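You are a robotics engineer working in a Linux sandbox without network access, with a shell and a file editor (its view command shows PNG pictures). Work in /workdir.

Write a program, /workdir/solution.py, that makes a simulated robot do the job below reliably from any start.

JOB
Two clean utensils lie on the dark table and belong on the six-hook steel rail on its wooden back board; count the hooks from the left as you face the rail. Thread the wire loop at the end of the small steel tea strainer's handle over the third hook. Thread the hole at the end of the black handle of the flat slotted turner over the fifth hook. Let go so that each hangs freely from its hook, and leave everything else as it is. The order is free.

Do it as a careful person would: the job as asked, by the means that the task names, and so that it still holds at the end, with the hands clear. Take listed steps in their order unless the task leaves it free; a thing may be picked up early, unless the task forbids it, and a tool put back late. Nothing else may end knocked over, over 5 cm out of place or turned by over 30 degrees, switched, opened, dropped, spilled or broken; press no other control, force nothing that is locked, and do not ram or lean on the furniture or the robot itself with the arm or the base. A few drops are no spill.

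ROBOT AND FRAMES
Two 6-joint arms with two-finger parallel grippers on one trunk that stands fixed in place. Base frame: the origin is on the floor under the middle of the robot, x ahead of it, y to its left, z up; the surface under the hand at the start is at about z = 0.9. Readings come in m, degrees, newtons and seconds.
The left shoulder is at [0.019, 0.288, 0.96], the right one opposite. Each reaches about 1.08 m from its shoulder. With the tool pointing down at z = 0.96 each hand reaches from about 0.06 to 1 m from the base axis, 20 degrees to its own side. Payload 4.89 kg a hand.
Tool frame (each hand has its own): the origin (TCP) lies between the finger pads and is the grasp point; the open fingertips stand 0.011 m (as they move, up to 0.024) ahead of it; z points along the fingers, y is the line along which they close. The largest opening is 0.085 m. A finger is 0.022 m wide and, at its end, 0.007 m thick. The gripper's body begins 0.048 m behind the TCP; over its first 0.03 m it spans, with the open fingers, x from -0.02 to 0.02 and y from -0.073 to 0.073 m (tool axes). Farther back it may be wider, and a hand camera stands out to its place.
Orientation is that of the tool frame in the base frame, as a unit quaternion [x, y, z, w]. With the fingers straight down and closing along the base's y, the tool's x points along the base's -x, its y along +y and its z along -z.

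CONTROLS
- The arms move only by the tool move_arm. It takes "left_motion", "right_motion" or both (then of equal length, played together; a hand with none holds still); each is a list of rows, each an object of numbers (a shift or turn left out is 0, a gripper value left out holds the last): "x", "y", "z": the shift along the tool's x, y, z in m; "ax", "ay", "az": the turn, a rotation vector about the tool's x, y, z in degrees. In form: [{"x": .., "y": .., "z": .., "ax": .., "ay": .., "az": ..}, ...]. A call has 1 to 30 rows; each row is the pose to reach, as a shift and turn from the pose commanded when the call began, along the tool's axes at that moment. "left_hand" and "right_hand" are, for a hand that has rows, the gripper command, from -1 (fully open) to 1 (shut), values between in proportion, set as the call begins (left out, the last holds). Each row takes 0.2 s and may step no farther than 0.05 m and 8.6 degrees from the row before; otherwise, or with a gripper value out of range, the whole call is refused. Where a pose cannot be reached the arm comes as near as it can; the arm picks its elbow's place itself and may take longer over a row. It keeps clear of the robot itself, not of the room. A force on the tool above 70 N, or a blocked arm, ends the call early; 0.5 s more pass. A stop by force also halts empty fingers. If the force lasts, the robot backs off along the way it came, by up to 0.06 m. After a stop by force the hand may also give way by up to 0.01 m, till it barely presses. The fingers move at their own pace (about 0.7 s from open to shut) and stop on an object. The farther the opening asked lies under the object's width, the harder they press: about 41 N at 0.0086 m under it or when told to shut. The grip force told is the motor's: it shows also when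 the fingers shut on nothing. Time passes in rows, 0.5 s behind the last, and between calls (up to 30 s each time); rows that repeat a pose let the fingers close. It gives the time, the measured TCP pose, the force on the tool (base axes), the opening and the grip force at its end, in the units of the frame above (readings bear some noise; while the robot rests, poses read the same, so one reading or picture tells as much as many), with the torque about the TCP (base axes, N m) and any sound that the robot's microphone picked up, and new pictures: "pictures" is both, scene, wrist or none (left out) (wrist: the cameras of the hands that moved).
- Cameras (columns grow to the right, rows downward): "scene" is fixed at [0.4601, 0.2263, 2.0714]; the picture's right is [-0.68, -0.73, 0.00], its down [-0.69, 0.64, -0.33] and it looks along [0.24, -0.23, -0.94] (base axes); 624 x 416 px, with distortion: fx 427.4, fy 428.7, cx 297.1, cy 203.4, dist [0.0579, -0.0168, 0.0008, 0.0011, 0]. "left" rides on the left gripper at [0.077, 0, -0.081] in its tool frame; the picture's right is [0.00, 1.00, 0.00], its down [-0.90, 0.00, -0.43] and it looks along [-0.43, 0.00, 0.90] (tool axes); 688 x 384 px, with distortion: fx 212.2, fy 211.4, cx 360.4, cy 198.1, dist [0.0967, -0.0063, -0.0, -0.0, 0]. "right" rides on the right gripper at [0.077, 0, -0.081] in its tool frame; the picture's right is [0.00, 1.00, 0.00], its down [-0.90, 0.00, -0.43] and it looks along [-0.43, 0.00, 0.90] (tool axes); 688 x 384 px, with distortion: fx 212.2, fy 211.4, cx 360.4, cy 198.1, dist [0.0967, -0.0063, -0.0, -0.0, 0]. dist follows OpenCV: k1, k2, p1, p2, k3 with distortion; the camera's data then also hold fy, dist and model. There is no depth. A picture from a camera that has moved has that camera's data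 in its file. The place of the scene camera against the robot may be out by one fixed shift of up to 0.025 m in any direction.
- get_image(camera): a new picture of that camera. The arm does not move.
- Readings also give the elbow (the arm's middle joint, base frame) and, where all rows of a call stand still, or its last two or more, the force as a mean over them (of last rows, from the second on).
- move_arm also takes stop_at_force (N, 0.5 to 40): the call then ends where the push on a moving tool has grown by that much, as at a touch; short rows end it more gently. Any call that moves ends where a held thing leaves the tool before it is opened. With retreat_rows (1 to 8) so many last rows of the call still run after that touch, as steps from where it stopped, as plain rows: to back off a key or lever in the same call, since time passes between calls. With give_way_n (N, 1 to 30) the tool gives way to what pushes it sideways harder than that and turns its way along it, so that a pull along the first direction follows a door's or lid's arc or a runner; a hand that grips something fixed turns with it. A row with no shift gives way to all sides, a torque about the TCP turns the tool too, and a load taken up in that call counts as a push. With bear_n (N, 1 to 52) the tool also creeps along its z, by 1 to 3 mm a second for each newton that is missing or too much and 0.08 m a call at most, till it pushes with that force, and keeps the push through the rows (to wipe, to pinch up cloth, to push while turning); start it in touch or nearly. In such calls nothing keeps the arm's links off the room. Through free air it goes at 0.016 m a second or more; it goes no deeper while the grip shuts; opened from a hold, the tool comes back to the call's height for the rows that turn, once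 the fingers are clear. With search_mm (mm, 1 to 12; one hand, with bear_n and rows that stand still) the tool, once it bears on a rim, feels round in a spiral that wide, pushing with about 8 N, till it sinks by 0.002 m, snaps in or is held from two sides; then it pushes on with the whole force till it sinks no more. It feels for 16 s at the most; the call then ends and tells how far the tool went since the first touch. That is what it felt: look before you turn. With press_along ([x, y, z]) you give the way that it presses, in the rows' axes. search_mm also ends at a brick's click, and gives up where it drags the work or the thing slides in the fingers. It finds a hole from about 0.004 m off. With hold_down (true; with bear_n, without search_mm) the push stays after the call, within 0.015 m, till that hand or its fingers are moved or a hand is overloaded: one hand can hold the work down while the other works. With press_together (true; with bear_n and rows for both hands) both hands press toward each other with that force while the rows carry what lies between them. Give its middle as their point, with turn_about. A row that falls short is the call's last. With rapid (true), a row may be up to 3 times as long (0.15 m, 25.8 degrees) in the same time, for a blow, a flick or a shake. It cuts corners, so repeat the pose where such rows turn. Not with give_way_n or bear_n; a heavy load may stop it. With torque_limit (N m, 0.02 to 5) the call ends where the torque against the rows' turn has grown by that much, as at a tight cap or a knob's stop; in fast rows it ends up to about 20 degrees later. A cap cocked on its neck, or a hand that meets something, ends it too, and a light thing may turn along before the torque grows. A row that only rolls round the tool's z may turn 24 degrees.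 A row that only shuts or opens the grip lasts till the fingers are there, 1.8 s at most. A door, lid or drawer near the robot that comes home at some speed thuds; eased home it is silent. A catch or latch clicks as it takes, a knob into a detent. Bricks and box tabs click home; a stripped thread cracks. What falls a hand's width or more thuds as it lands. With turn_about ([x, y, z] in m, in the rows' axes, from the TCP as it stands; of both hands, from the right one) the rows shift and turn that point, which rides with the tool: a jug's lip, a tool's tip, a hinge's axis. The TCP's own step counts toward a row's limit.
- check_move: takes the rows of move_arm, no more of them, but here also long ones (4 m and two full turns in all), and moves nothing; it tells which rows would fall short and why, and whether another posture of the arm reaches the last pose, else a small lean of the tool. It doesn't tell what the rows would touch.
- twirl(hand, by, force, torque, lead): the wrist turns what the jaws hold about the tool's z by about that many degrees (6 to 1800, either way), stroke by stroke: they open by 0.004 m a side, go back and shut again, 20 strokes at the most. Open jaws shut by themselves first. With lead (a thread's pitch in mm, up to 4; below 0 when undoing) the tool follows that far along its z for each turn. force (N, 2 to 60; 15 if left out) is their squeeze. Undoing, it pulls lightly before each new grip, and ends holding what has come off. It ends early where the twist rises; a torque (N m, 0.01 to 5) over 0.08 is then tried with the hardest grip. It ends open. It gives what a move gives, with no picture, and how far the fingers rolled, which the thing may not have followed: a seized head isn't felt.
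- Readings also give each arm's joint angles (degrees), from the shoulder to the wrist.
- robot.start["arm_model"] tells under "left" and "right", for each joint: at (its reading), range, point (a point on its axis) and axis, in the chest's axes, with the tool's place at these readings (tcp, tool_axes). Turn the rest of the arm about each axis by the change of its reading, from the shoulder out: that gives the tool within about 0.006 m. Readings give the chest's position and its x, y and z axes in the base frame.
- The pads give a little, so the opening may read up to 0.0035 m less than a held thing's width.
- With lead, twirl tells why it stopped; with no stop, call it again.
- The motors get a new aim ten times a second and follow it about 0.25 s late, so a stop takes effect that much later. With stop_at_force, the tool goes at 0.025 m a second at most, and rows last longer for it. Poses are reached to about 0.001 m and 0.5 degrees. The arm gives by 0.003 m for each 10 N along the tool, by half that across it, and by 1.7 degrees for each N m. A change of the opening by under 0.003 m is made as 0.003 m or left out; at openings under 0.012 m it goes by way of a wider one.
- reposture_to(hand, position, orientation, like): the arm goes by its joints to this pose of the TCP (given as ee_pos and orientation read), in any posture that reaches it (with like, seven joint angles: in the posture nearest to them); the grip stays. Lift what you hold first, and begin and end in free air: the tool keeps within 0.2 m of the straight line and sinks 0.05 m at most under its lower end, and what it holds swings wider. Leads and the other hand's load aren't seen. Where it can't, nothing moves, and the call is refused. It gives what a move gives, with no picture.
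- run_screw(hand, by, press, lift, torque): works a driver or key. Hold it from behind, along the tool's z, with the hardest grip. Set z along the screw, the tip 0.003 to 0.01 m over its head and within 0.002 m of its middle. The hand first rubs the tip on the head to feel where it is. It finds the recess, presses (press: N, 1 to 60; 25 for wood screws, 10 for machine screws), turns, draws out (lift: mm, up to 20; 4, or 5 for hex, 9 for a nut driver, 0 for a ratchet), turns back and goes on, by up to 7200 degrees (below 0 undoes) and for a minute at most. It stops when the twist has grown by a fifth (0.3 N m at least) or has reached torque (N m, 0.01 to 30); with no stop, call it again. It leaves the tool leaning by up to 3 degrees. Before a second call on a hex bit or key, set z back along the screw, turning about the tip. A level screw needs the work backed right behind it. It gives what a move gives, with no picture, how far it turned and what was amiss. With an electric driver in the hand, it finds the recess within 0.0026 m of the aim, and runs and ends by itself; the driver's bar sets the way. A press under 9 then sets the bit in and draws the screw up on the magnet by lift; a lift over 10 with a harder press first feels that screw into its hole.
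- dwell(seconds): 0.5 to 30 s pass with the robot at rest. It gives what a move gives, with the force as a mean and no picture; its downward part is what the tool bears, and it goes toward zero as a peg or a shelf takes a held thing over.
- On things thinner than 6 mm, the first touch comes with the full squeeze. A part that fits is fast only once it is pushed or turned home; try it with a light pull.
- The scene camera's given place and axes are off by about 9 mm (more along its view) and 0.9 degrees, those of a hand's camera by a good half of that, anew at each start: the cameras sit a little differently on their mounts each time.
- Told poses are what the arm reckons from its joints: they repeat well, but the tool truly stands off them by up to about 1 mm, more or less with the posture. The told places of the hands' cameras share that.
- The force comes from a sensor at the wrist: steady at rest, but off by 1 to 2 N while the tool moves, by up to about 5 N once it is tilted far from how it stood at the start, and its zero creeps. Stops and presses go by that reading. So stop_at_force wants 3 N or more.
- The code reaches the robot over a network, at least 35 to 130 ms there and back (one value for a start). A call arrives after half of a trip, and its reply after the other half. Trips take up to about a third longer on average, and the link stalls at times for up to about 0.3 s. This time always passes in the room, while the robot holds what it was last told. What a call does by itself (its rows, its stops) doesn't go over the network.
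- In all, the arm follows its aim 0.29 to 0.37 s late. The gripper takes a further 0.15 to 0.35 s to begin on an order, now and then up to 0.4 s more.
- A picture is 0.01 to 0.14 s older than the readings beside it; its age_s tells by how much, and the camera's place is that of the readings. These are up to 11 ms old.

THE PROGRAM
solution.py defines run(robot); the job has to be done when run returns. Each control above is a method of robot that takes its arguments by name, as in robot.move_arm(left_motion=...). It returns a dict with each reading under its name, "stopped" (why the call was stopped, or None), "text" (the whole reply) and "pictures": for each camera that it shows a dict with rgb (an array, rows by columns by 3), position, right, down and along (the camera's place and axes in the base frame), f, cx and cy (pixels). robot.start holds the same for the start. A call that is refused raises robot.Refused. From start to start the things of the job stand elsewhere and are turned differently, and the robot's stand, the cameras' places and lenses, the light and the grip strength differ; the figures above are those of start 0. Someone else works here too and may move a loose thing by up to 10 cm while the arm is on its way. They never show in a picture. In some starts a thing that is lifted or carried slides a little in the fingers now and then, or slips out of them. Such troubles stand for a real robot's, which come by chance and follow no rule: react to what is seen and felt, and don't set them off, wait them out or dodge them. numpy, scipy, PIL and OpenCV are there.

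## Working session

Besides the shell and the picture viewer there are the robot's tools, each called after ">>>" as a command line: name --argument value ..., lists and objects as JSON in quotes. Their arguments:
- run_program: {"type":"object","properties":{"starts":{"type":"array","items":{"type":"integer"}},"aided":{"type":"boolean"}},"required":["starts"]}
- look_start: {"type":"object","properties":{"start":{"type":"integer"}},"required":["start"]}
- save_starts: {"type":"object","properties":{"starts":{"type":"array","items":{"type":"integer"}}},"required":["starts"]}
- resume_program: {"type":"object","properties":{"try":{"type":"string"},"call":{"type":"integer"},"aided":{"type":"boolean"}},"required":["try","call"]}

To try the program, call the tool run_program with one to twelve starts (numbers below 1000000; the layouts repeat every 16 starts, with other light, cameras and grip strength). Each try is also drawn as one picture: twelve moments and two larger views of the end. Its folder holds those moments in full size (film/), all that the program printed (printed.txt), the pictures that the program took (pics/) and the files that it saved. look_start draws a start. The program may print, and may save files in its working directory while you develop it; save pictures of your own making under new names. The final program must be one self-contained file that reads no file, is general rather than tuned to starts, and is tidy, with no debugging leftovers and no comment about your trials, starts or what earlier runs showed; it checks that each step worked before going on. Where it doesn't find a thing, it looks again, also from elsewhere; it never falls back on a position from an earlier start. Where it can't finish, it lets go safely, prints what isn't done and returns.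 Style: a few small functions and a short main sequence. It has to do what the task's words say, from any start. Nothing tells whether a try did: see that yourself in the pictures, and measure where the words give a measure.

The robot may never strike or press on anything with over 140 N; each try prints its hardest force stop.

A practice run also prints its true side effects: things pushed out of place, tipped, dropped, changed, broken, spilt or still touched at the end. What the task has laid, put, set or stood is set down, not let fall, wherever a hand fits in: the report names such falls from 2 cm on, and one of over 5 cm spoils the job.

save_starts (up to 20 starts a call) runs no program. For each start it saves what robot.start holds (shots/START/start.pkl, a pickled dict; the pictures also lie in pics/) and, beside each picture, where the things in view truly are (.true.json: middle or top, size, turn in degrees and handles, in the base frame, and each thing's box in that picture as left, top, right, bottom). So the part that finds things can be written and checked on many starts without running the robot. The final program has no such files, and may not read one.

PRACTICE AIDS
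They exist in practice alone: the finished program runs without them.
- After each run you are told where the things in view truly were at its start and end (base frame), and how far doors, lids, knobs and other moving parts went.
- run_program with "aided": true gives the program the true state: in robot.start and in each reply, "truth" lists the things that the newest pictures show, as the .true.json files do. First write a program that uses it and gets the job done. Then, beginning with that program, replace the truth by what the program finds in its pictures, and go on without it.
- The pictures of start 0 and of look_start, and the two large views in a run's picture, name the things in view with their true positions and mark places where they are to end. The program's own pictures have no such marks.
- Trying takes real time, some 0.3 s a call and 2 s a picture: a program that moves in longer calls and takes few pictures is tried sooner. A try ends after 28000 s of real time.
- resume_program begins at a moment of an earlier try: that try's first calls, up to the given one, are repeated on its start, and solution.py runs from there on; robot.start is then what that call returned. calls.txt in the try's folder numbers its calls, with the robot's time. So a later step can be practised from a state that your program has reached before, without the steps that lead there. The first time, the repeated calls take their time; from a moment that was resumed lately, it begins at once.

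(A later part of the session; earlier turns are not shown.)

View /workdir/runs/021_start7/film.png

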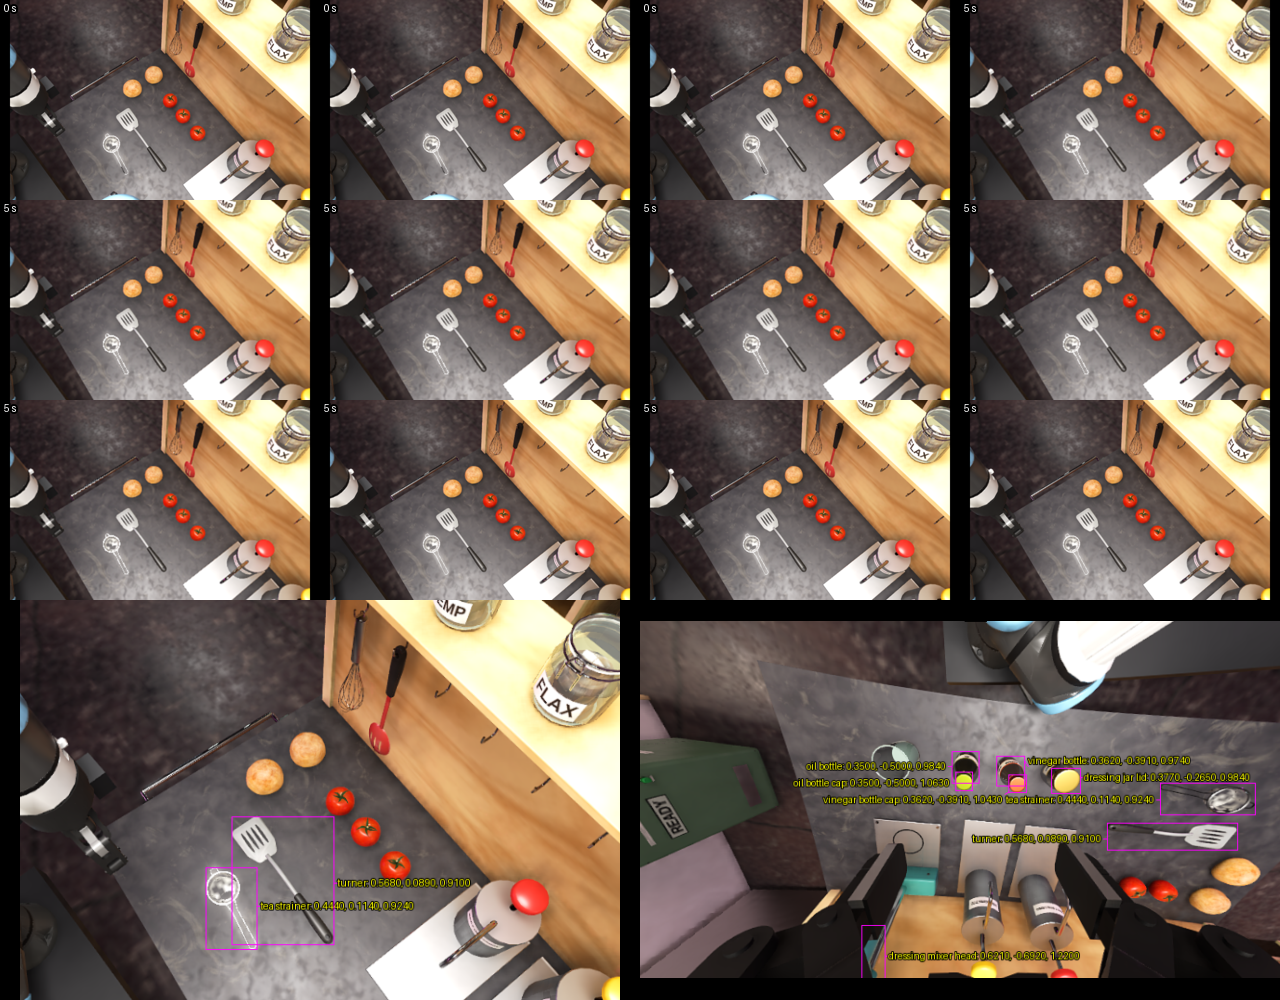

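```bash
cd /workdir; wc dev/main.py; sed -n 1,330p dev/main.py
```

```text
  626  3898 29923 dev/main.py
"""Hang the tea strainer on the third hook of the rail and the slotted turner on the fifth.

The left arm does the work. Its hand camera finds things by matching their outlines to the edges in its
pictures, and the wrist force leads each utensil's eye (its hole or loop) down the tip of the hook and
round the bend. Poses are 4 x 4 matrices in metres; angles are degrees.

A utensil's frame: origin in its eye, x along the handle toward that end, z out of its upper face.
A hook's frame: origin at the top of its tip, x toward the board, z up.
"""
from typing import NamedTuple

import cv2
import numpy as np
from numpy.linalg import inv, norm
from scipy.optimize import minimize
from scipy.spatial.transform import Rotation

TABLE = 0.9                     # height of the table top
OVERHEAD = TABLE + 0.24         # height at which the hand passes over what stands there
OPEN = 0.085                    # widest opening of the fingers
CLEAR = (-0.15, 0, -0.04)       # places of the eye in the hook's frame: well off the rail,
NEAR = (-0.06, 0, -0.01)        # in front of the hook,
SEAT = (0.015, 0, -0.022)       # and hanging
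SPREADS = (2.5, 1.2, 0.6)       # pixels over which edges are spread, from the rough fit to the fine one
SEEN = 0.55                     # least score of a shape that is really there


class Setback(Exception):
    """A step did not work out."""


# ------------------------------------------------------------------ poses

def unit(v):
    return v / norm(v, axis=-1, keepdims=True)


def shift(x=0.0, y=0.0, z=0.0):
    T = np.eye(4)
    T[:3, 3] = x, y, z
    return T


def turn(x=0.0, y=0.0, z=0.0):
    T = np.eye(4)
    T[:3, :3] = Rotation.from_rotvec([x, y, z], degrees=True).as_matrix()
    return T


def placed(T, place):
    return shift(*(place - T[:3, 3])) @ T


def at_height(T, z):
    return shift(z=z - T[2, 3]) @ T


def apply(T, X):
    return np.asarray(X) @ T[:3, :3].T + T[:3, 3]


def between(A, B):
    """Shift and rotation vector that lead from A to B, in the axes of A."""
    T = inv(A) @ B
    return T[:3, 3], Rotation.from_matrix(T[:3, :3]).as_rotvec(degrees=True)


def close(A, B, distance, angle):
    way, twist = between(A, B)
    return norm(way) < distance and norm(twist) < angle


def heading_of(v):
    return np.degrees(np.arctan2(v[1], v[0]))


def hand_pose(place, heading, lean):
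    """Fingers down with the camera toward heading, then leant to point toward that heading."""
    return shift(*place) @ turn(z=heading) @ turn(y=-lean) @ turn(x=180)


MIDWAY = hand_pose((0.48, 0.15, OVERHEAD), -45, 35)  # over the open table, with room to turn a utensil round


# ------------------------------------------------------------------ shapes

def wire(points, radius=0.0, mirror=False, spacing=3.0):
    """Rows of place, direction and radius along a line of points given in mm; radius 0 is a plain edge."""
    points = np.array(points, float)
    lengths = np.r_[0, np.cumsum(norm(np.diff(points, axis=0), axis=1))]
    marks = np.linspace(0, lengths[-1], int(lengths[-1] / spacing) + 2)
    P = np.stack([np.interp(marks, lengths, column) for column in points.T], 1) / 1000
    rows = np.c_[(P[1:] + P[:-1]) / 2, unit(np.diff(P, axis=0)), np.full(len(P) - 1, radius / 1000)]
    return np.r_[rows, rows * [1, -1, 1, 1, -1, 1, 1]] if mirror else rows


def arc(x, radius, angle):
    return [(x + radius * np.cos(a), radius * np.sin(a), 0) for a in np.radians(np.linspace(0, angle, 16))]


def moved(T, shape):
    return np.c_[apply(T, shape[:, :3]), shape[:, 3:6] @ T[:3, :3].T, shape[:, 6]]


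PADS = (wire([(11, 48.9, 7.5), (11, 42.5, 7.5), (8, 42.5, 10.6), (-8, 42.5, 10.6), (-11, 42.5, 7.5)], 0, True, 1),
        np.r_[wire([(11, 43.8, 7), (11, 43.8, -26.5), (11, 48.9, -26.5), (11, 48.9, 7)], 0, True, 1.5),
              wire([(-11, 42.5, 6), (-11, 42.5, -14)], 0, True, 1.5)])
OPEN_HAND = wire([(12, 0, -41), (12, 31, -41), (12, 33, -36), (12, 29, -13), (12, 36, 12), (12, 54, 12), (12, 61, -25),
                  (12, 78, -26), (12, 105, -40), (12, 105, -65), (12, 0, -65)], mirror=True)
HOOK = wire([(0, 0, 0), (0.4, 0, -11), (2.2, 0, -16), (6.5, 0, -19), (22, 0, -19.2), (26.5, 0, -17),
             (28.7, 0, -12), (29, 0, 30)], 1.6, spacing=2)
HOOK_PLACES = [shift(y=-0.1 * k) for k in range(6)]
RAIL = np.vstack([moved(T, HOOK[::2]) for T in HOOK_PLACES] + [wire([(38, 35, 37), (38, -535, 37)], 4, spacing=12)])
STRAINER_PARTS = (
    wire(arc(2, 7.7, 90) + [(-3, 7.6, 0)], 1.1, True, 1.5),
    wire([(-3, 7.6, 0), (-48, 6.6, 0)], 1.1, True),
    np.r_[wire([(-50, 6.6, 0), (-77.5, 6, 0), (-96, 9.8, 0)], 1.1, True, 4), wire(arc(-131.3, 33.8, 180), 1.8, True, 4)])
TURNER_PARTS = (
    wire(arc(0, 11.6, 90) + [(-8, 11.9, 0)], mirror=True, spacing=2),
    wire([(-8, 11.9, 0), (-20, 12.2, 0), (-42, 12, 0), (-80, 10, 0), (-111, 8.3, 0), (-111, 0, 0)], mirror=True),
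    np.r_[wire([(-112, 0, 0), (-170, 0, -1), (-200, 0, -6), (-215, 0, -13)], 4.3),
          wire([(-217, 6, -15), (-217, 15, -15), (-222, 24, -15), (-246, 36.5, -16), (-309, 38, -15),
                (-316, 35, -14), (-319, 28, -14), (-319, 0, -14)], mirror=True, spacing=5),
          wire([(-254, 6.5, -16), (-295, 6.5, -15)], 2.2, True, 5),
          wire([(-254, 19.5, -16), (-295, 19.5, -15)], 2.2, True, 5)])


class Utensil(NamedTuple):
    name: str
    hook: int           # counted from the left
    parts: tuple        # shapes of the handle's end, of the handle and of the rest
    slopes: tuple       # of the handle, as it lies face up and face down
    back: float         # from the eye to the grip
    width: float        # opening that the grip reads there
    lean: float         # of the hand at the grip, so that the camera sees the eye
    tilts: tuple        # of the handle as the eye goes over the tip, and when it has come round the bend
    give: float         # how far the eye yields across the handle, m per N
    aloft: tuple        # place of the eye in the hook's frame from which the camera sees both


STRAINER = Utensil('tea strainer', 3, STRAINER_PARTS, (14, 0), 0.066, 0.0175, 10, (35, 81), 0.0003, (-0.025, 0, 0.01))
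TURNER = Utensil('slotted turner', 5, TURNER_PARTS, (3.5, 0), 0.133, 0.0088, 35, (12, 66), 0.0005, (-0.01, 0, 0.025))


# ------------------------------------------------------------------ matching shapes to pictures

def blur(image, sigma):
    return cv2.GaussianBlur(image, (0, 0), sigma)


def sample(image, pixels):
    return cv2.remap(image, pixels, None, cv2.INTER_LINEAR)


def edges(rgb, spread):
    """Strength of the edges against the contrast nearby, times cosine and sine of twice their direction."""
    down, right = np.gradient(blur(np.log(rgb.astype(np.float32) + 25), 0.7), axis=(0, 1))
    field = np.dstack([(down ** 2 - right ** 2).sum(2), -2 * (down * right).sum(2)])
    field = blur(field, spread) / (blur((down ** 2 + right ** 2).sum(2), spread + 2) + 0.002)[..., None]
    return field / np.sqrt(norm(field, axis=2, keepdims=True) + 0.3)


def doubled(directions):
    x, y = directions.T
    return np.c_[x * x - y * y, 2 * x * y]


class View:
    """A picture from the hand at the pose tool; error is by how much the camera's told place is off, in its axes."""

    def __init__(self, picture, tool, error):
        self.rgb, self.dist, self.tool = picture['rgb'], picture['dist'], tool
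        self.shown = np.ones(self.rgb.shape[:2], np.float32)
        self.fields = {spread: edges(self.rgb, spread) for spread in SPREADS}
        self.focal, self.centre = np.array([picture['f'], picture['fy']]), np.array([picture['cx'], picture['cy']])
        self.pose = shift(*(picture['position'] - tool[:3, :3] @ error))
        self.pose[:3, :3] = Rotation.from_matrix(np.c_[picture['right'], picture['down'], picture['along']]).as_matrix()

    def pixels(self, X):
        c = (X - self.pose[:3, 3]) @ self.pose[:3, :3]
        flat = c[..., :2] / np.maximum(c[..., 2:], 1e-3)
        r2 = np.minimum((flat ** 2).sum(-1, keepdims=True), 5.0)
        return (flat * (1 + self.dist[0] * r2 + self.dist[1] * r2 ** 2) * self.focal + self.centre).astype(np.float32)

    def facing(self, T):
        """1 if a flat thing at T faces the camera, 0 if it is seen edge on and would fit any line."""
        return abs(T[:3, 2] @ unit(T[:3, 3] - self.pose[:3, 3]))

    def hide(self, outline):
        """Leave out what lies within an outline in the tool's frame."""
        cv2.fillPoly(self.shown, np.split(self.pixels(apply(self.tool, outline[:, :3])).astype(np.int32), 2), 0)
        for field in self.fields.values():
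            field *= self.shown[..., None]
        return self

    def support(self, shape, spread):
        """How well the edges bear out each row of a shape in the base frame: about 1 if it is there, 0 if not."""
        P, along, radius = shape[:, :3], shape[:, 3:6], shape[:, 6:]
        side = unit(np.cross(along, P - self.pose[:3, 3])) * radius
        pixels = self.pixels(np.stack([P + side, P - side, P + side + 0.001 * along]))
        return (sample(self.fields[spread], pixels[:2]).mean(0) * doubled(unit(pixels[2] - pixels[0] + 1e-6))).sum(1)


class Match(NamedTuple):
    score: float        # of the part that is borne out least
    pose: np.ndarray


def best(matches):
    return max(matches, key=lambda match: match.score)


def refine(views, parts, pose, free):
    """Move pose along its free axes (0 to 2 shift, 3 to 5 turn) till the parts fit the views."""
    def varied(x):
        v = np.zeros(6)
        v[free] = x
        return pose @ shift(*v[:3] / 1000) @ turn(*v[3:] / 2)

    def scores(x):
        support = np.mean([view.support(moved(varied(x), shape), spread) for view in views], 0)
        return np.bincount(labels, support) / np.bincount(labels)

    shape, labels = np.vstack(parts), np.repeat(range(len(parts)), [len(part) for part in parts])
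    x = np.zeros(len(free))
    for spread in SPREADS:
        options = dict(initial_simplex=x + spread * np.eye(len(x) + 1, len(x)), xatol=0.05, fatol=1e-3)
        x = minimize(lambda x: 4e-5 * x @ x - scores(x).mean(), x, method='Nelder-Mead', options=options).x
    return Match(scores(x).min(), varied(x))


def edge_volume(views, box, xs, ys, zs):
    """The views' edges, cast on a stack of planes in the frame box and summed."""
    volume = np.zeros((len(zs), 2, len(ys), len(xs)), np.float32)
    for view in views:
        soft = blur(view.rgb, 0.4 * (xs[1] - xs[0]) * view.focal[0] / norm(view.pose[:3, 3] - box[:3, 3]))
        for layer, z in zip(volume, zs):
            pixels = view.pixels(apply(box, np.stack(np.broadcast_arrays(xs, ys[:, None], z), -1)))
            inside = cv2.erode(sample(view.shown, pixels), np.ones((7, 7)))
            layer += np.moveaxis(edges(sample(soft, pixels), 1.3), 2, 0) * inside
    return volume


def search(views, parts, box, reach, cell, stances, count):
    """Try the parts in each stance at every cell within reach of the middle of box, whose z faces the cameras.

    Gives the count best poses that lie apart."""
    cell = np.array([cell, cell, 2.5 * cell])
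    shapes = [moved(placed(inv(box) @ stance, np.zeros(3)), np.vstack(parts)) for stance in stances]
    steps = [np.round(rows[:, :3] / cell).astype(int) for rows in shapes]
    labels = np.repeat(range(len(parts)), [len(part) for part in parts])
    low, high, half = np.min(steps, (0, 1)), np.max(steps, (0, 1)), np.round(reach / cell).astype(int)
    volume = edge_volume(views, box, *(np.arange(a, b + 1) * size for a, b, size in zip(low - half, high + half, cell)))
    nx, ny, nz = 2 * half + 1
    merits = np.zeros((len(stances), nz, ny, nx), np.float32)
    for merit, rows, step in zip(merits, shapes, steps):
        totals = np.zeros((len(parts), nz, ny, nx), np.float32)
        for label, (i, j, k), (cos, sin) in zip(labels, step - low, doubled(rows[:, 3:5]).tolist()):
            block = volume[k:k + nz, :, j:j + ny, i:i + nx]
            totals[label] += cos * block[:, 0] + sin * block[:, 1]
        merit += np.maximum(totals, 0).prod(0)
    poses = []
    for _ in range(count):
        s, k, j, i = np.unravel_index(merits.argmax(), merits.shape)
        poses.append(placed(stances[s], apply(box, ((i, j, k) - half) * cell)))
        merits[:, :, max(j - 6, 0):j + 7, max(i - 6, 0):i + 7] = 0
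    return poses


def locate(views, parts, guess, reach, free, turns=(np.eye(4),)):
    """The match of a thing that is within reach of guess."""
    poses = search(views, parts, placed(views[0].pose, guess[:3, 3]), reach, 0.001, [guess @ T for T in turns], 3)
    return best(refine(views, parts, pose, free) for pose in poses)


# ------------------------------------------------------------------ the arm

class Arm:
    """Moves one arm through poses given in the base frame."""

    def __init__(self, robot, side):
        self.robot, self.side, self.reply = robot, side, robot.start
        self.base = np.array(robot.start['arm_model'][side]['point'][0][:2])
        self.aim = self.pose()
        self.camera_error = np.zeros(3)
        self.load = None

    def read(self, name):
        return np.array(self.reply[f'{self.side}_{name}'])

    def pose(self):
        T = shift(*self.read('ee_pos'))
        T[:3, :3] = Rotation.from_quat(self.read('orientation')).as_matrix()
        return T

    def holds(self, utensil):
        return abs(self.read('grip_width') - utensil.width) < 0.0035

    def roll(self, T):
        """Angle of the last joint with the tool at T, from 0 to 360; it stops 5 short of either end."""
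        wrist = apply(T, [0, 0, -0.242])[:2] - self.base
        azimuth = heading_of(wrist) + np.sign(self.base[1]) * np.degrees(np.arcsin(min(1, 0.1333 / norm(wrist))))
        fifth_axis = np.cross(T[:3, 2], turn(z=azimuth)[:3, 1])
        return heading_of(fifth_axis @ T[:3, :2]) % 360

    def within_roll(self, T):
        """T, turned a little about the vertical if the last joint would be at its stop or just past it."""
        roll, now = self.roll(T), self.roll(self.aim)
        if abs(roll - now) > 340:
            roll -= np.copysign(360, roll - now)
        return placed(turn(z=np.clip(roll, 10, 350) - roll) @ T, T[:3, 3])

    def path(self, goal, step):
        """Poses along the straight line to goal, turning the way round that the last joint allows."""
        swing = (heading_of(goal[:3, 1]) - heading_of(self.aim[:3, 1]) + 180) % 360 - 180
        tilt, way = between(turn(z=swing) @ self.aim, goal)[1], goal[:3, 3] - self.aim[:3, 3]
        routes = []
        for angle in (swing, swing - np.copysign(360, swing)):
            count = int(np.ceil(max(norm(way) / step, (abs(angle) + norm(tilt)) / 6, 1)))
            routes.append([placed(turn(z=t * angle) @ self.aim @ turn(*t * tilt), self.aim[:3, 3] + t * way)
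                           for t in np.linspace(0, 1, count + 1)])
        return min(routes, key=lambda route: np.abs(np.diff([self.roll(T) for T in route])).max() > 180)[1:]

    def move(self, goal, grip=None, step=0.025, rest=0, **options):
        """Move to goal with the opening grip, and rest there for some rows. False if stopped or fallen short."""
        poses = self.path(goal, step) + [goal] * rest
        if grip is not None:
            options[f'{self.side}_hand'] = 1 - 2 * grip / OPEN
        for first in range(0, len(poses), 30):
            part = poses[first:first + 30]
```

```bash
cd /workdir; sed -n 330,760p dev/main.py; cat dev/dbg.py dev/build.sh
```

```text
            part = poses[first:first + 30]
            rows = [dict(zip(('x', 'y', 'z', 'ax', 'ay', 'az'), np.hstack(between(self.aim, T)).tolist())) for T in part]
            self.reply = self.robot.move_arm(**{f'{self.side}_motion': rows}, **options)
            arrived = not self.reply['stopped'] and close(part[-1], self.pose(), 0.012, 3)
            if not arrived and 'as was asked' not in str(self.reply['stopped']): dbg('  !', self.reply['time'], between(part[-1], self.pose())[0] * 1000, between(part[-1], self.pose())[1], self.read('joint angles'), self.read('contact_force'), self.read('grip_width') * 1000, self.reply['stopped'])  #DBG
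            self.aim = part[-1] if arrived else self.pose()
            if self.load and self.read('grip_width') < 0.004:
                self.load = None
                raise Setback('it slipped out of the fingers')
            if not arrived:
                return False
        return True

    def go(self, goal, **options):
        """Move through what should be free air."""
        if not self.move(goal, **options):
            raise Setback(self.reply['stopped'] or 'the arm fell short')

    def release(self):
        self.load = None
        self.move(self.aim, grip=0.04, rest=5)

    def look(self, goal, **options):
        self.go(goal, rest=2, **options)
        self.aim = self.pose()
        picture = self.robot.get_image(camera=self.side)['pictures'][self.side]
        log(self, picture)  #DBG
        return View(picture, self.aim, self.camera_error)


# ------------------------------------------------------------------ finding things

def calibrate(arm):
    """Find the error in the camera's told place from where the open finger pads appear."""
    for lean in (-30, 0, -60):
        view = arm.look(hand_pose((0.45, 0.15, 1.4), 180, lean), grip=OPEN)
        pads = locate([view], PADS, view.tool, 0.02, [0, 1, 2])
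        dbg('pads', between(arm.aim, pads.pose)[0] * 1000, pads.score)  #DBG
        if pads.score > SEEN:
            arm.camera_error = between(view.tool, pads.pose)[0]
            return
    raise Setback('the camera does not show the fingers')


def find_rail(arm):
    """Pose of the first hook, from fitting the whole rail with its six hooks."""
    box = shift(0.85, 0.35, 1.37) @ turn(z=90) @ turn(x=90)
    for x, z, ys in ((0.6, 1.46, (0.25, 0.1, -0.05)), (0.56, 1.42, (-0.1, 0.05, 0.2, 0.35))):
        views = [arm.look(hand_pose((x, y, z), 180, -62)) for y in ys]
        poses = search(views, [RAIL], box, (0.3, 0.1, 0.15), 0.003, [turn(z=yaw) for yaw in range(-14, 15, 2)], 4)
        rail = best(refine(views, [RAIL], pose, [0, 1, 2, 5]) for pose in poses)
        dbg('rail', versus(rail.pose @ HOOK_PLACES[2], 'third'), rail.score, np.array([np.mean([v.support(moved(rail.pose @ shift(y=-0.1 * k), HOOK), 0.6) for v in views]) for k in range(-1, 7)]))  #DBG
        if rail.score > 0.4:
            arm.go(hand_pose((0.5, 0.15, 1.3), 180, 0))
            return rail.pose
    raise Setback('the rail was not found')


def lying(views, utensil):
    """The best match of the utensil lying on the table, either face up, or propped on something."""
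    parts, box, poses = [np.vstack(utensil.parts[:2]), utensil.parts[2]], shift(0.55, 0.12, TABLE + 0.005), []
    for slope, flip in zip(utensil.slopes, (0, 180)):
        stances = [turn(z=yaw) @ turn(y=slope) @ turn(x=flip) for yaw in range(0, 360, 3)]
        poses += search(views, [part[::2] for part in parts], box, (0.4, 0.45, 0), 0.003, stances, 4)
    matches = [refine(views, parts, pose, range(6)) for pose in poses]
    return best(Match(score * min(1, 2 * views[0].facing(pose)), pose) for score, pose in matches)


def spot(arm, utensil, pose):
    """Look for the utensil in two pictures, taken to either side of the tool pose."""
    views = [arm.look(arm.within_roll(pose @ shift(y=side)), grip=OPEN).hide(OPEN_HAND) for side in (-0.03, 0.03)]
    match = lying(views, utensil)
    dbg('spot', versus(match.pose, utensil.name), match.score)  #DBG
    return match


def find(arm, utensil):
    """Search the table, then go over the utensil and look till it lies where it was last seen. Gives its pose."""
    for x, y in ((0.45, 0.15), (0.36, 0.02), (0.6, 0.05), (0.6, 0.28), (0.38, 0.28), (0.68, 0.12), (0.5, -0.08)):
        arm.go(arm.within_roll(hand_pose((x, y, OVERHEAD), 180, 10)))
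        match = spot(arm, utensil, arm.aim)
        for _ in range(3):
            if match.score < SEEN:
                break
            above = arm.within_roll(shift(z=0.14) @ grip_pose(utensil, match.pose, 15))
            arm.go(at_height(above, OVERHEAD))
            before, match = match, spot(arm, utensil, above)
            if match.score > SEEN and close(before.pose, match.pose, 0.03, 15):
                return match.pose
            arm.go(at_height(arm.aim, OVERHEAD))
    raise Setback('it was not found on the table')


# ------------------------------------------------------------------ picking up and putting down

def grip_pose(utensil, eye, lean):
    return hand_pose(apply(eye, [-utensil.back, 0, 0]), heading_of(eye[:3, 0]), lean)


def pick_up(arm, utensil, eye, lean):
    """Feel down astride the handle till the fingertips meet the table, and grip. Gives the eye in the tool's frame."""
    planned = grip_pose(utensil, eye, lean)
    grip = arm.within_roll(planned)
    arm.go(grip @ shift(z=-0.065), grip=utensil.width + 0.022)
    if arm.move(grip @ shift(z=-0.025), step=0.005, stop_at_force=5):
        arm.move(grip, step=0.002, stop_at_force=4)
    short = between(arm.aim, grip)[0][2]
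    dbg('touch', short * 1000, (arm.aim[2, 3] - TABLE) * 1000, arm.read('contact_force'))  #DBG
    if short > 0.028:
        raise Setback('something is in the way of the fingers')
    arm.go(shift(z=0.0015) @ arm.aim, grip=0, rest=6)
    dbg('width', arm.read('grip_width') * 1000, arm.read('contact_force'))  #DBG
    if not arm.holds(utensil):
        raise Setback('the fingers missed it')
    arm.load = utensil
    along = between(planned, eye)[0]
    return shift(z=short) @ turn(x=180) @ turn(y=heading_of(along[::2])) @ shift(utensil.back)


def put_down(arm, utensil, held):
    """Lay the held utensil on the open table, feeling for the touch."""
    down = shift(0.42, -0.08, TABLE) @ turn(z=-90) @ turn(y=utensil.slopes[0]) @ inv(held)
    arm.move(at_height(down, OVERHEAD))
    arm.move(at_height(down, TABLE + 0.02), step=0.005, stop_at_force=10)


# ------------------------------------------------------------------ hanging

def offer(arm, hook, held, place, tilt):
    """Tool pose with the eye at place in the hook's frame and the handle tilted, swung about the eye's own
    axis as far as the last joint needs."""
    eye = hook @ shift(*place) @ turn(y=-tilt)
    for swing in np.arange(0, -60, -0.5):
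        T = eye @ turn(z=swing) @ inv(held)
        if 270 < arm.roll(T) < 348:
            return T
    raise Setback('the wrist cannot turn it to the hook')


def weigh(arm, utensil, hook, held):
    """Gives the force that the wrist reads in free air before the hook, as a function of the handle's tilt."""
    tilts, readings = np.linspace(*utensil.tilts, 3), []
    arm.go(offer(arm, hook, held, CLEAR, tilts[1]))
    for tilt in tilts[::-1]:
        arm.go(offer(arm, hook, held, NEAR, tilt), rest=4)
        readings.insert(0, arm.read('mean force'))
    return lambda tilt: [np.interp(tilt, tilts, force) for force in np.transpose(readings)]


def in_hand(view, utensil, held):
    """Match of the held eye in the tool's frame; the handle may have slid along and turned between the fingers."""
    grip = view.tool @ held @ shift(-utensil.back)
    parts = [moved(shift(utensil.back), part) for part in utensil.parts[:2]]
    poses = search([view], parts, grip, (0.03, 0.003, 0), 0.001, [grip @ turn(y=pitch) for pitch in range(-25, 26)], 3)
    score, pose = best(refine([view], parts, pose, [0, 1, 4]) for pose in poses)
    dbg('eye', versus(pose @ shift(utensil.back), utensil.name)[:3], score, 'slid', (np.hstack(between(view.tool @ held, pose @ shift(utensil.back))) * [1000, 1000, 1000, 1, 1, 1])[[0, 1, 2, 4]])  #DBG
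    return Match(score, inv(view.tool) @ pose @ shift(utensil.back))


def sight(arm, utensil, hook, held):
    """Measure the hook and the held eye in the same pictures, taken from either side. Gives both poses."""
    pose = offer(arm, hook, held, utensil.aloft, utensil.tilts[0])
    views = [arm.look(shift(*side * hook[:3, 1]) @ pose, step=0.02) for side in (0.055, -0.028)]
    tip = locate(views, [HOOK], hook, 0.015, [0, 1, 2])
    dbg('hook', versus(tip.pose, 'third' if utensil.hook == 3 else 'fifth')[:3], tip.score)  #DBG
    for view in views[::-1]:
        eye = in_hand(view, utensil, held)
        if min(eye.score, tip.score) > SEEN:
            return tip.pose, eye.pose
    raise Setback('its eye or the hook does not show')


def thread(arm, utensil, hook, held, idle):
    """Lower the eye over the tip and turn it round the bend, yielding to the hook at every step.

    idle gives the force that the wrist reads at each tilt in free air. True if the hook then bears a pull on
    the handle; otherwise the eye is taken back the way it came."""
    tilt, last = utensil.tilts
    place, pushes = apply(turn(y=-tilt), [0, 0, 0.01]), 0
    trail = [offer(arm, hook, held, place + (-0.005, 0, 0.005), tilt)]
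    arm.go(trail[0], step=0.015)
    for _ in range(60):
        trail.append(offer(arm, hook, held, place, tilt))
        arm.move(trail[-1], step=0.008, stop_at_force=20)
        axes = (arm.pose() @ held)[:3, :3]
        force = (arm.read('contact_force') - idle(tilt)) @ axes
        TRACE.append(np.r_[place * 1000, tilt, force]); peek(arm, utensil, held)  #DBG
        force -= np.clip(force, -0.7, 0.7)
        entered = place[2] < -0.008 or tilt > utensil.tilts[0]
        pushes = pushes + 1 if force[2] > 0.8 and tilt in utensil.tilts else 0
        if pushes > 5 or norm(force) > 15 or (tilt == last and place[0] > 0.011):
            break
        give = (force - (0, 0, 1.8 if force.any() else 4)) * (0.0002, 0.8 * utensil.give, utensil.give)
        place = place + hook[:3, :3].T @ axes @ np.clip(give, -0.0018, 0.0018)
        tilt = min(last, tilt + 3 * entered)
    caught = tilt == last and not arm.move(shift(*-0.014 * axes[:, 0]) @ arm.aim, step=0.001, stop_at_force=4)
    dbg('threaded' if caught else 'not threaded', trace(not caught), 'pull', between(trail[-1], arm.aim)[0] * 1000)  #DBG
    if not caught:
        for pose in trail[::-2] + trail[:1]:
            arm.move(pose, step=0.008, stop_at_force=25)
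    return caught


def settle(arm, utensil, hook, held):
    """Bring the grip under the hook, so that the utensil turns upright between the fingers and won't swing."""
    start = arm.aim
    point = apply(inv(hook) @ start @ held, [-utensil.back, 0, 0])
    for x in np.linspace(point[0], SEAT[0] - 0.003, 5)[1:]:
        drop = np.sqrt(utensil.back ** 2 - (SEAT[0] - x) ** 2) - np.sqrt(utensil.back ** 2 - (SEAT[0] - point[0]) ** 2)
        arm.move(shift(*hook[:3, :3] @ (x - point[0], 0, -drop)) @ start, stop_at_force=15)


def hangs(arm, utensil, hook, held):
    """Look whether the utensil hangs from the hook."""
    upright = hook @ shift(*SEAT) @ turn(y=-88)
    turns = [turn(x=twist) @ turn(z=sway) for twist in (-40, -20, 0, 20, 40, 180) for sway in (-4, -2, 0, 2, 4)]
    for side in (0, 0.04, -0.04):
        view = arm.look(offer(arm, hook, held, (CLEAR[0], side, 0), utensil.tilts[1]), grip=OPEN).hide(OPEN_HAND)
        match = locate([view], utensil.parts[1:], upright, 0.01, [0, 1, 3, 4, 5], turns)
        dbg('hangs', np.hstack(between(upright, match.pose)) * [1000, 1000, 1000, 1, 1, 1], match.score)  #DBG
        if match.score > 0.4:
            return True
    return False


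def hang(arm, utensil, hook, held):
    """Thread the held utensil on the hook and let go."""
    for offset in ((0, 0), (0, 0), (0.0025, 0), (-0.0025, 0)):
        idle = weigh(arm, utensil, hook, held)
        hook, held = sight(arm, utensil, hook, held)
        if thread(arm, utensil, hook @ shift(*offset), held, idle):
            break
        arm.go(shift(*NEAR[0] * hook[:3, 0]) @ arm.aim)
    else:
        raise Setback('its eye did not go over the hook')
    if utensil.tilts[1] < 75:
        settle(arm, utensil, hook, held)
    arm.release()
    arm.go(arm.aim @ shift(z=-0.06), step=0.01)
    if not hangs(arm, utensil, hook, held):
        raise Setback('it does not hang')


def leave(arm, hook, held):
    """Back away from the rail, turning the fingers down again."""
    for tilt in np.linspace(heading_of((inv(hook) @ arm.aim @ held)[::2, 0]), 20, 3):
        arm.move(offer(arm, hook, held, CLEAR, tilt))
    arm.go(MIDWAY)


# ------------------------------------------------------------------ the job

def fetch_and_hang(arm, utensil, hook):
    """One try at hanging the utensil. If it lies propped or near the board, it is only moved to the open table."""
    eye = find(arm, utensil)
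    cramped = apply(inv(hook) @ grip_pose(utensil, eye, utensil.lean), [0, 0, -0.3])[0] > -0.06
    held = pick_up(arm, utensil, eye, 0 if cramped else utensil.lean)
    try:
        arm.go(at_height(arm.aim, OVERHEAD), step=0.018)
        arm.go(MIDWAY)
        if not -4 < heading_of(held[::2, 0]) - utensil.lean < utensil.slopes[0] + 10:
            raise Setback('it has to be gripped anew')
        try:
            hang(arm, utensil, hook, held)
        finally:
            leave(arm, hook, held)
    finally:
        if arm.load:
            put_down(arm, utensil, held)


def attempt(arm, utensil, hook):
    """True if the utensil has been hung. Either way the hand ends empty over the table."""
    try:
        fetch_and_hang(arm, utensil, hook)
        return True
    except Setback as why:
        print(f'Setback with the {utensil.name}: {why}.')
    arm.release()
    arm.go(at_height(arm.aim, OVERHEAD))
    return False


def run(robot):
    arm, hung = Arm(robot, 'left'), set()
    try:
        Arm(robot, 'right').go(hand_pose((0.3, -0.5, 1.35), 180, 0))
        calibrate(arm)
        rail = find_rail(arm)
        for utensil in 2 * (3 * [STRAINER] + 3 * [TURNER]):
            if utensil.name not in hung and attempt(arm, utensil, rail @ HOOK_PLACES[utensil.hook - 1]):
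                hung.add(utensil.name)
    except (Setback, robot.Refused) as why:
        print(f'Stopped: {why}.')
    for utensil in (STRAINER, TURNER):
        if utensil.name not in hung:
            print(f'Not done: the {utensil.name} does not hang on hook {utensil.hook}.')


import pickle, sys
LOG, TRACE, TRUTH = [], [], {}
def dbg(*a):
    with np.printoptions(precision=1, suppress=True, linewidth=300):
        print(*[round(float(x), 2) if isinstance(x, (float, np.floating)) else (np.round(x * 100).astype(int) if a[0] == 'rail' and isinstance(x, np.ndarray) and len(x) == 8 else ' '.join(str(x).split())) for x in a])
def log(arm, picture):
    f = sys._getframe(2)
    tag = (f.f_back if f.f_code.co_name.startswith('<') else f).f_code.co_name
    t = arm.robot.LAST.get('truth') if hasattr(arm.robot, 'LAST') else None
    for x in t or []: TRUTH[x['name']] = x
    LOG.append(dict(tag=tag, pic=picture, tool=arm.pose(), truth=t, w=float(arm.read('grip_width')), error=arm.camera_error, time=arm.reply['time']))
    pickle.dump(LOG[-1], open(f'v{len(LOG):03d}_{tag}.pkl', 'wb'))
def true_pose(truth, name):
    t = [v for k, v in truth.items() if k in name or k.startswith(name)]
    if not t: return None
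    t = t[0]
    if 'top' in t: return shift(*t['top'][:2], 1.382) @ turn(z=t['yaw'] + 90) @ shift(-0.0138)
    c, hd = np.array(t['centre']), np.array(t['handles'][0])
    x = hd - c; h = heading_of(x)
    if t['tilt'] < 8: h = t['yaw'] + 180 if abs((t['yaw'] + 180 - h + 180) % 360 - 180) < 90 else t['yaw']
    pitch = np.degrees(np.arcsin(x[2] / norm(x)))
    if t['name'] == 'turner': return shift(*c) @ turn(z=h) @ turn(y=-pitch - 0.3 if t['tilt'] > 8 else 0) @ shift(0.155, 0, -0.003) @ turn(y=3.5)
    return shift(*c) @ turn(z=h) @ turn(y=-pitch - 13.7 if t['tilt'] > 8 else 0) @ shift(0.041, 0, -0.0095) @ turn(y=14) @ shift(0.043)
def versus(T, name):
    G = true_pose(TRUTH, name)
    if G is None: return np.r_[T[:3, 3] * 1000, heading_of(T[:3, 0])]
    w, r = between(G, T)
    return np.r_[w * 1000, r]
def trace(full=False):
    A = np.array(TRACE); TRACE.clear()
    if full: return A[::2]
    entry = A[A[:, 2] > -7]
    return f'{len(A)} steps, entry from {A[0, :3].round(1)} to {entry[-1, :3].round(1)} maxF {np.abs(entry[:, 4:]).max(0).round(1)}; end {A[-1, :3].round(1)} maxF {np.abs(A[:, 4:]).max(0).round(1)}'
def peek(arm, utensil, held):
    if len(TRACE) % 6 == 4:
        arm.aim = arm.pose()
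        p = arm.robot.get_image(camera='left')['pictures']['left']; log(arm, p)
REPLIES = []
_run = run
def run(robot):
    class Spy:
        start, Refused = robot.start, robot.Refused
        def get_image(self, **k):
            self.LAST = robot.get_image(**k); return self.LAST
        def move_arm(self, **k):
            r = robot.move_arm(**k)
            f = sys._getframe(2)
            while f.f_code.co_name in ('go', 'look', 'release', '<listcomp>'): f = f.f_back
            REPLIES.append(dict({n: v for n, v in r.items() if n.startswith('left') or n in ('time', 'stopped', 'heard')}, tag=f.f_code.co_name))
            return r
        def __getattr__(self, n): return getattr(robot, n)
    try: _run(Spy())
    finally: pickle.dump(REPLIES, open('replies.pkl', 'wb'))
#!/bin/sh
# dbg: with the debug lines; anything else: the clean program
cd /workdir
if [ "$1" = dbg ]; then cat dev/main.py dev/dbg.py > solution.py; else grep -v '#DBG' dev/main.py > solution.py; fi
python3 -m py_compile solution.py
```

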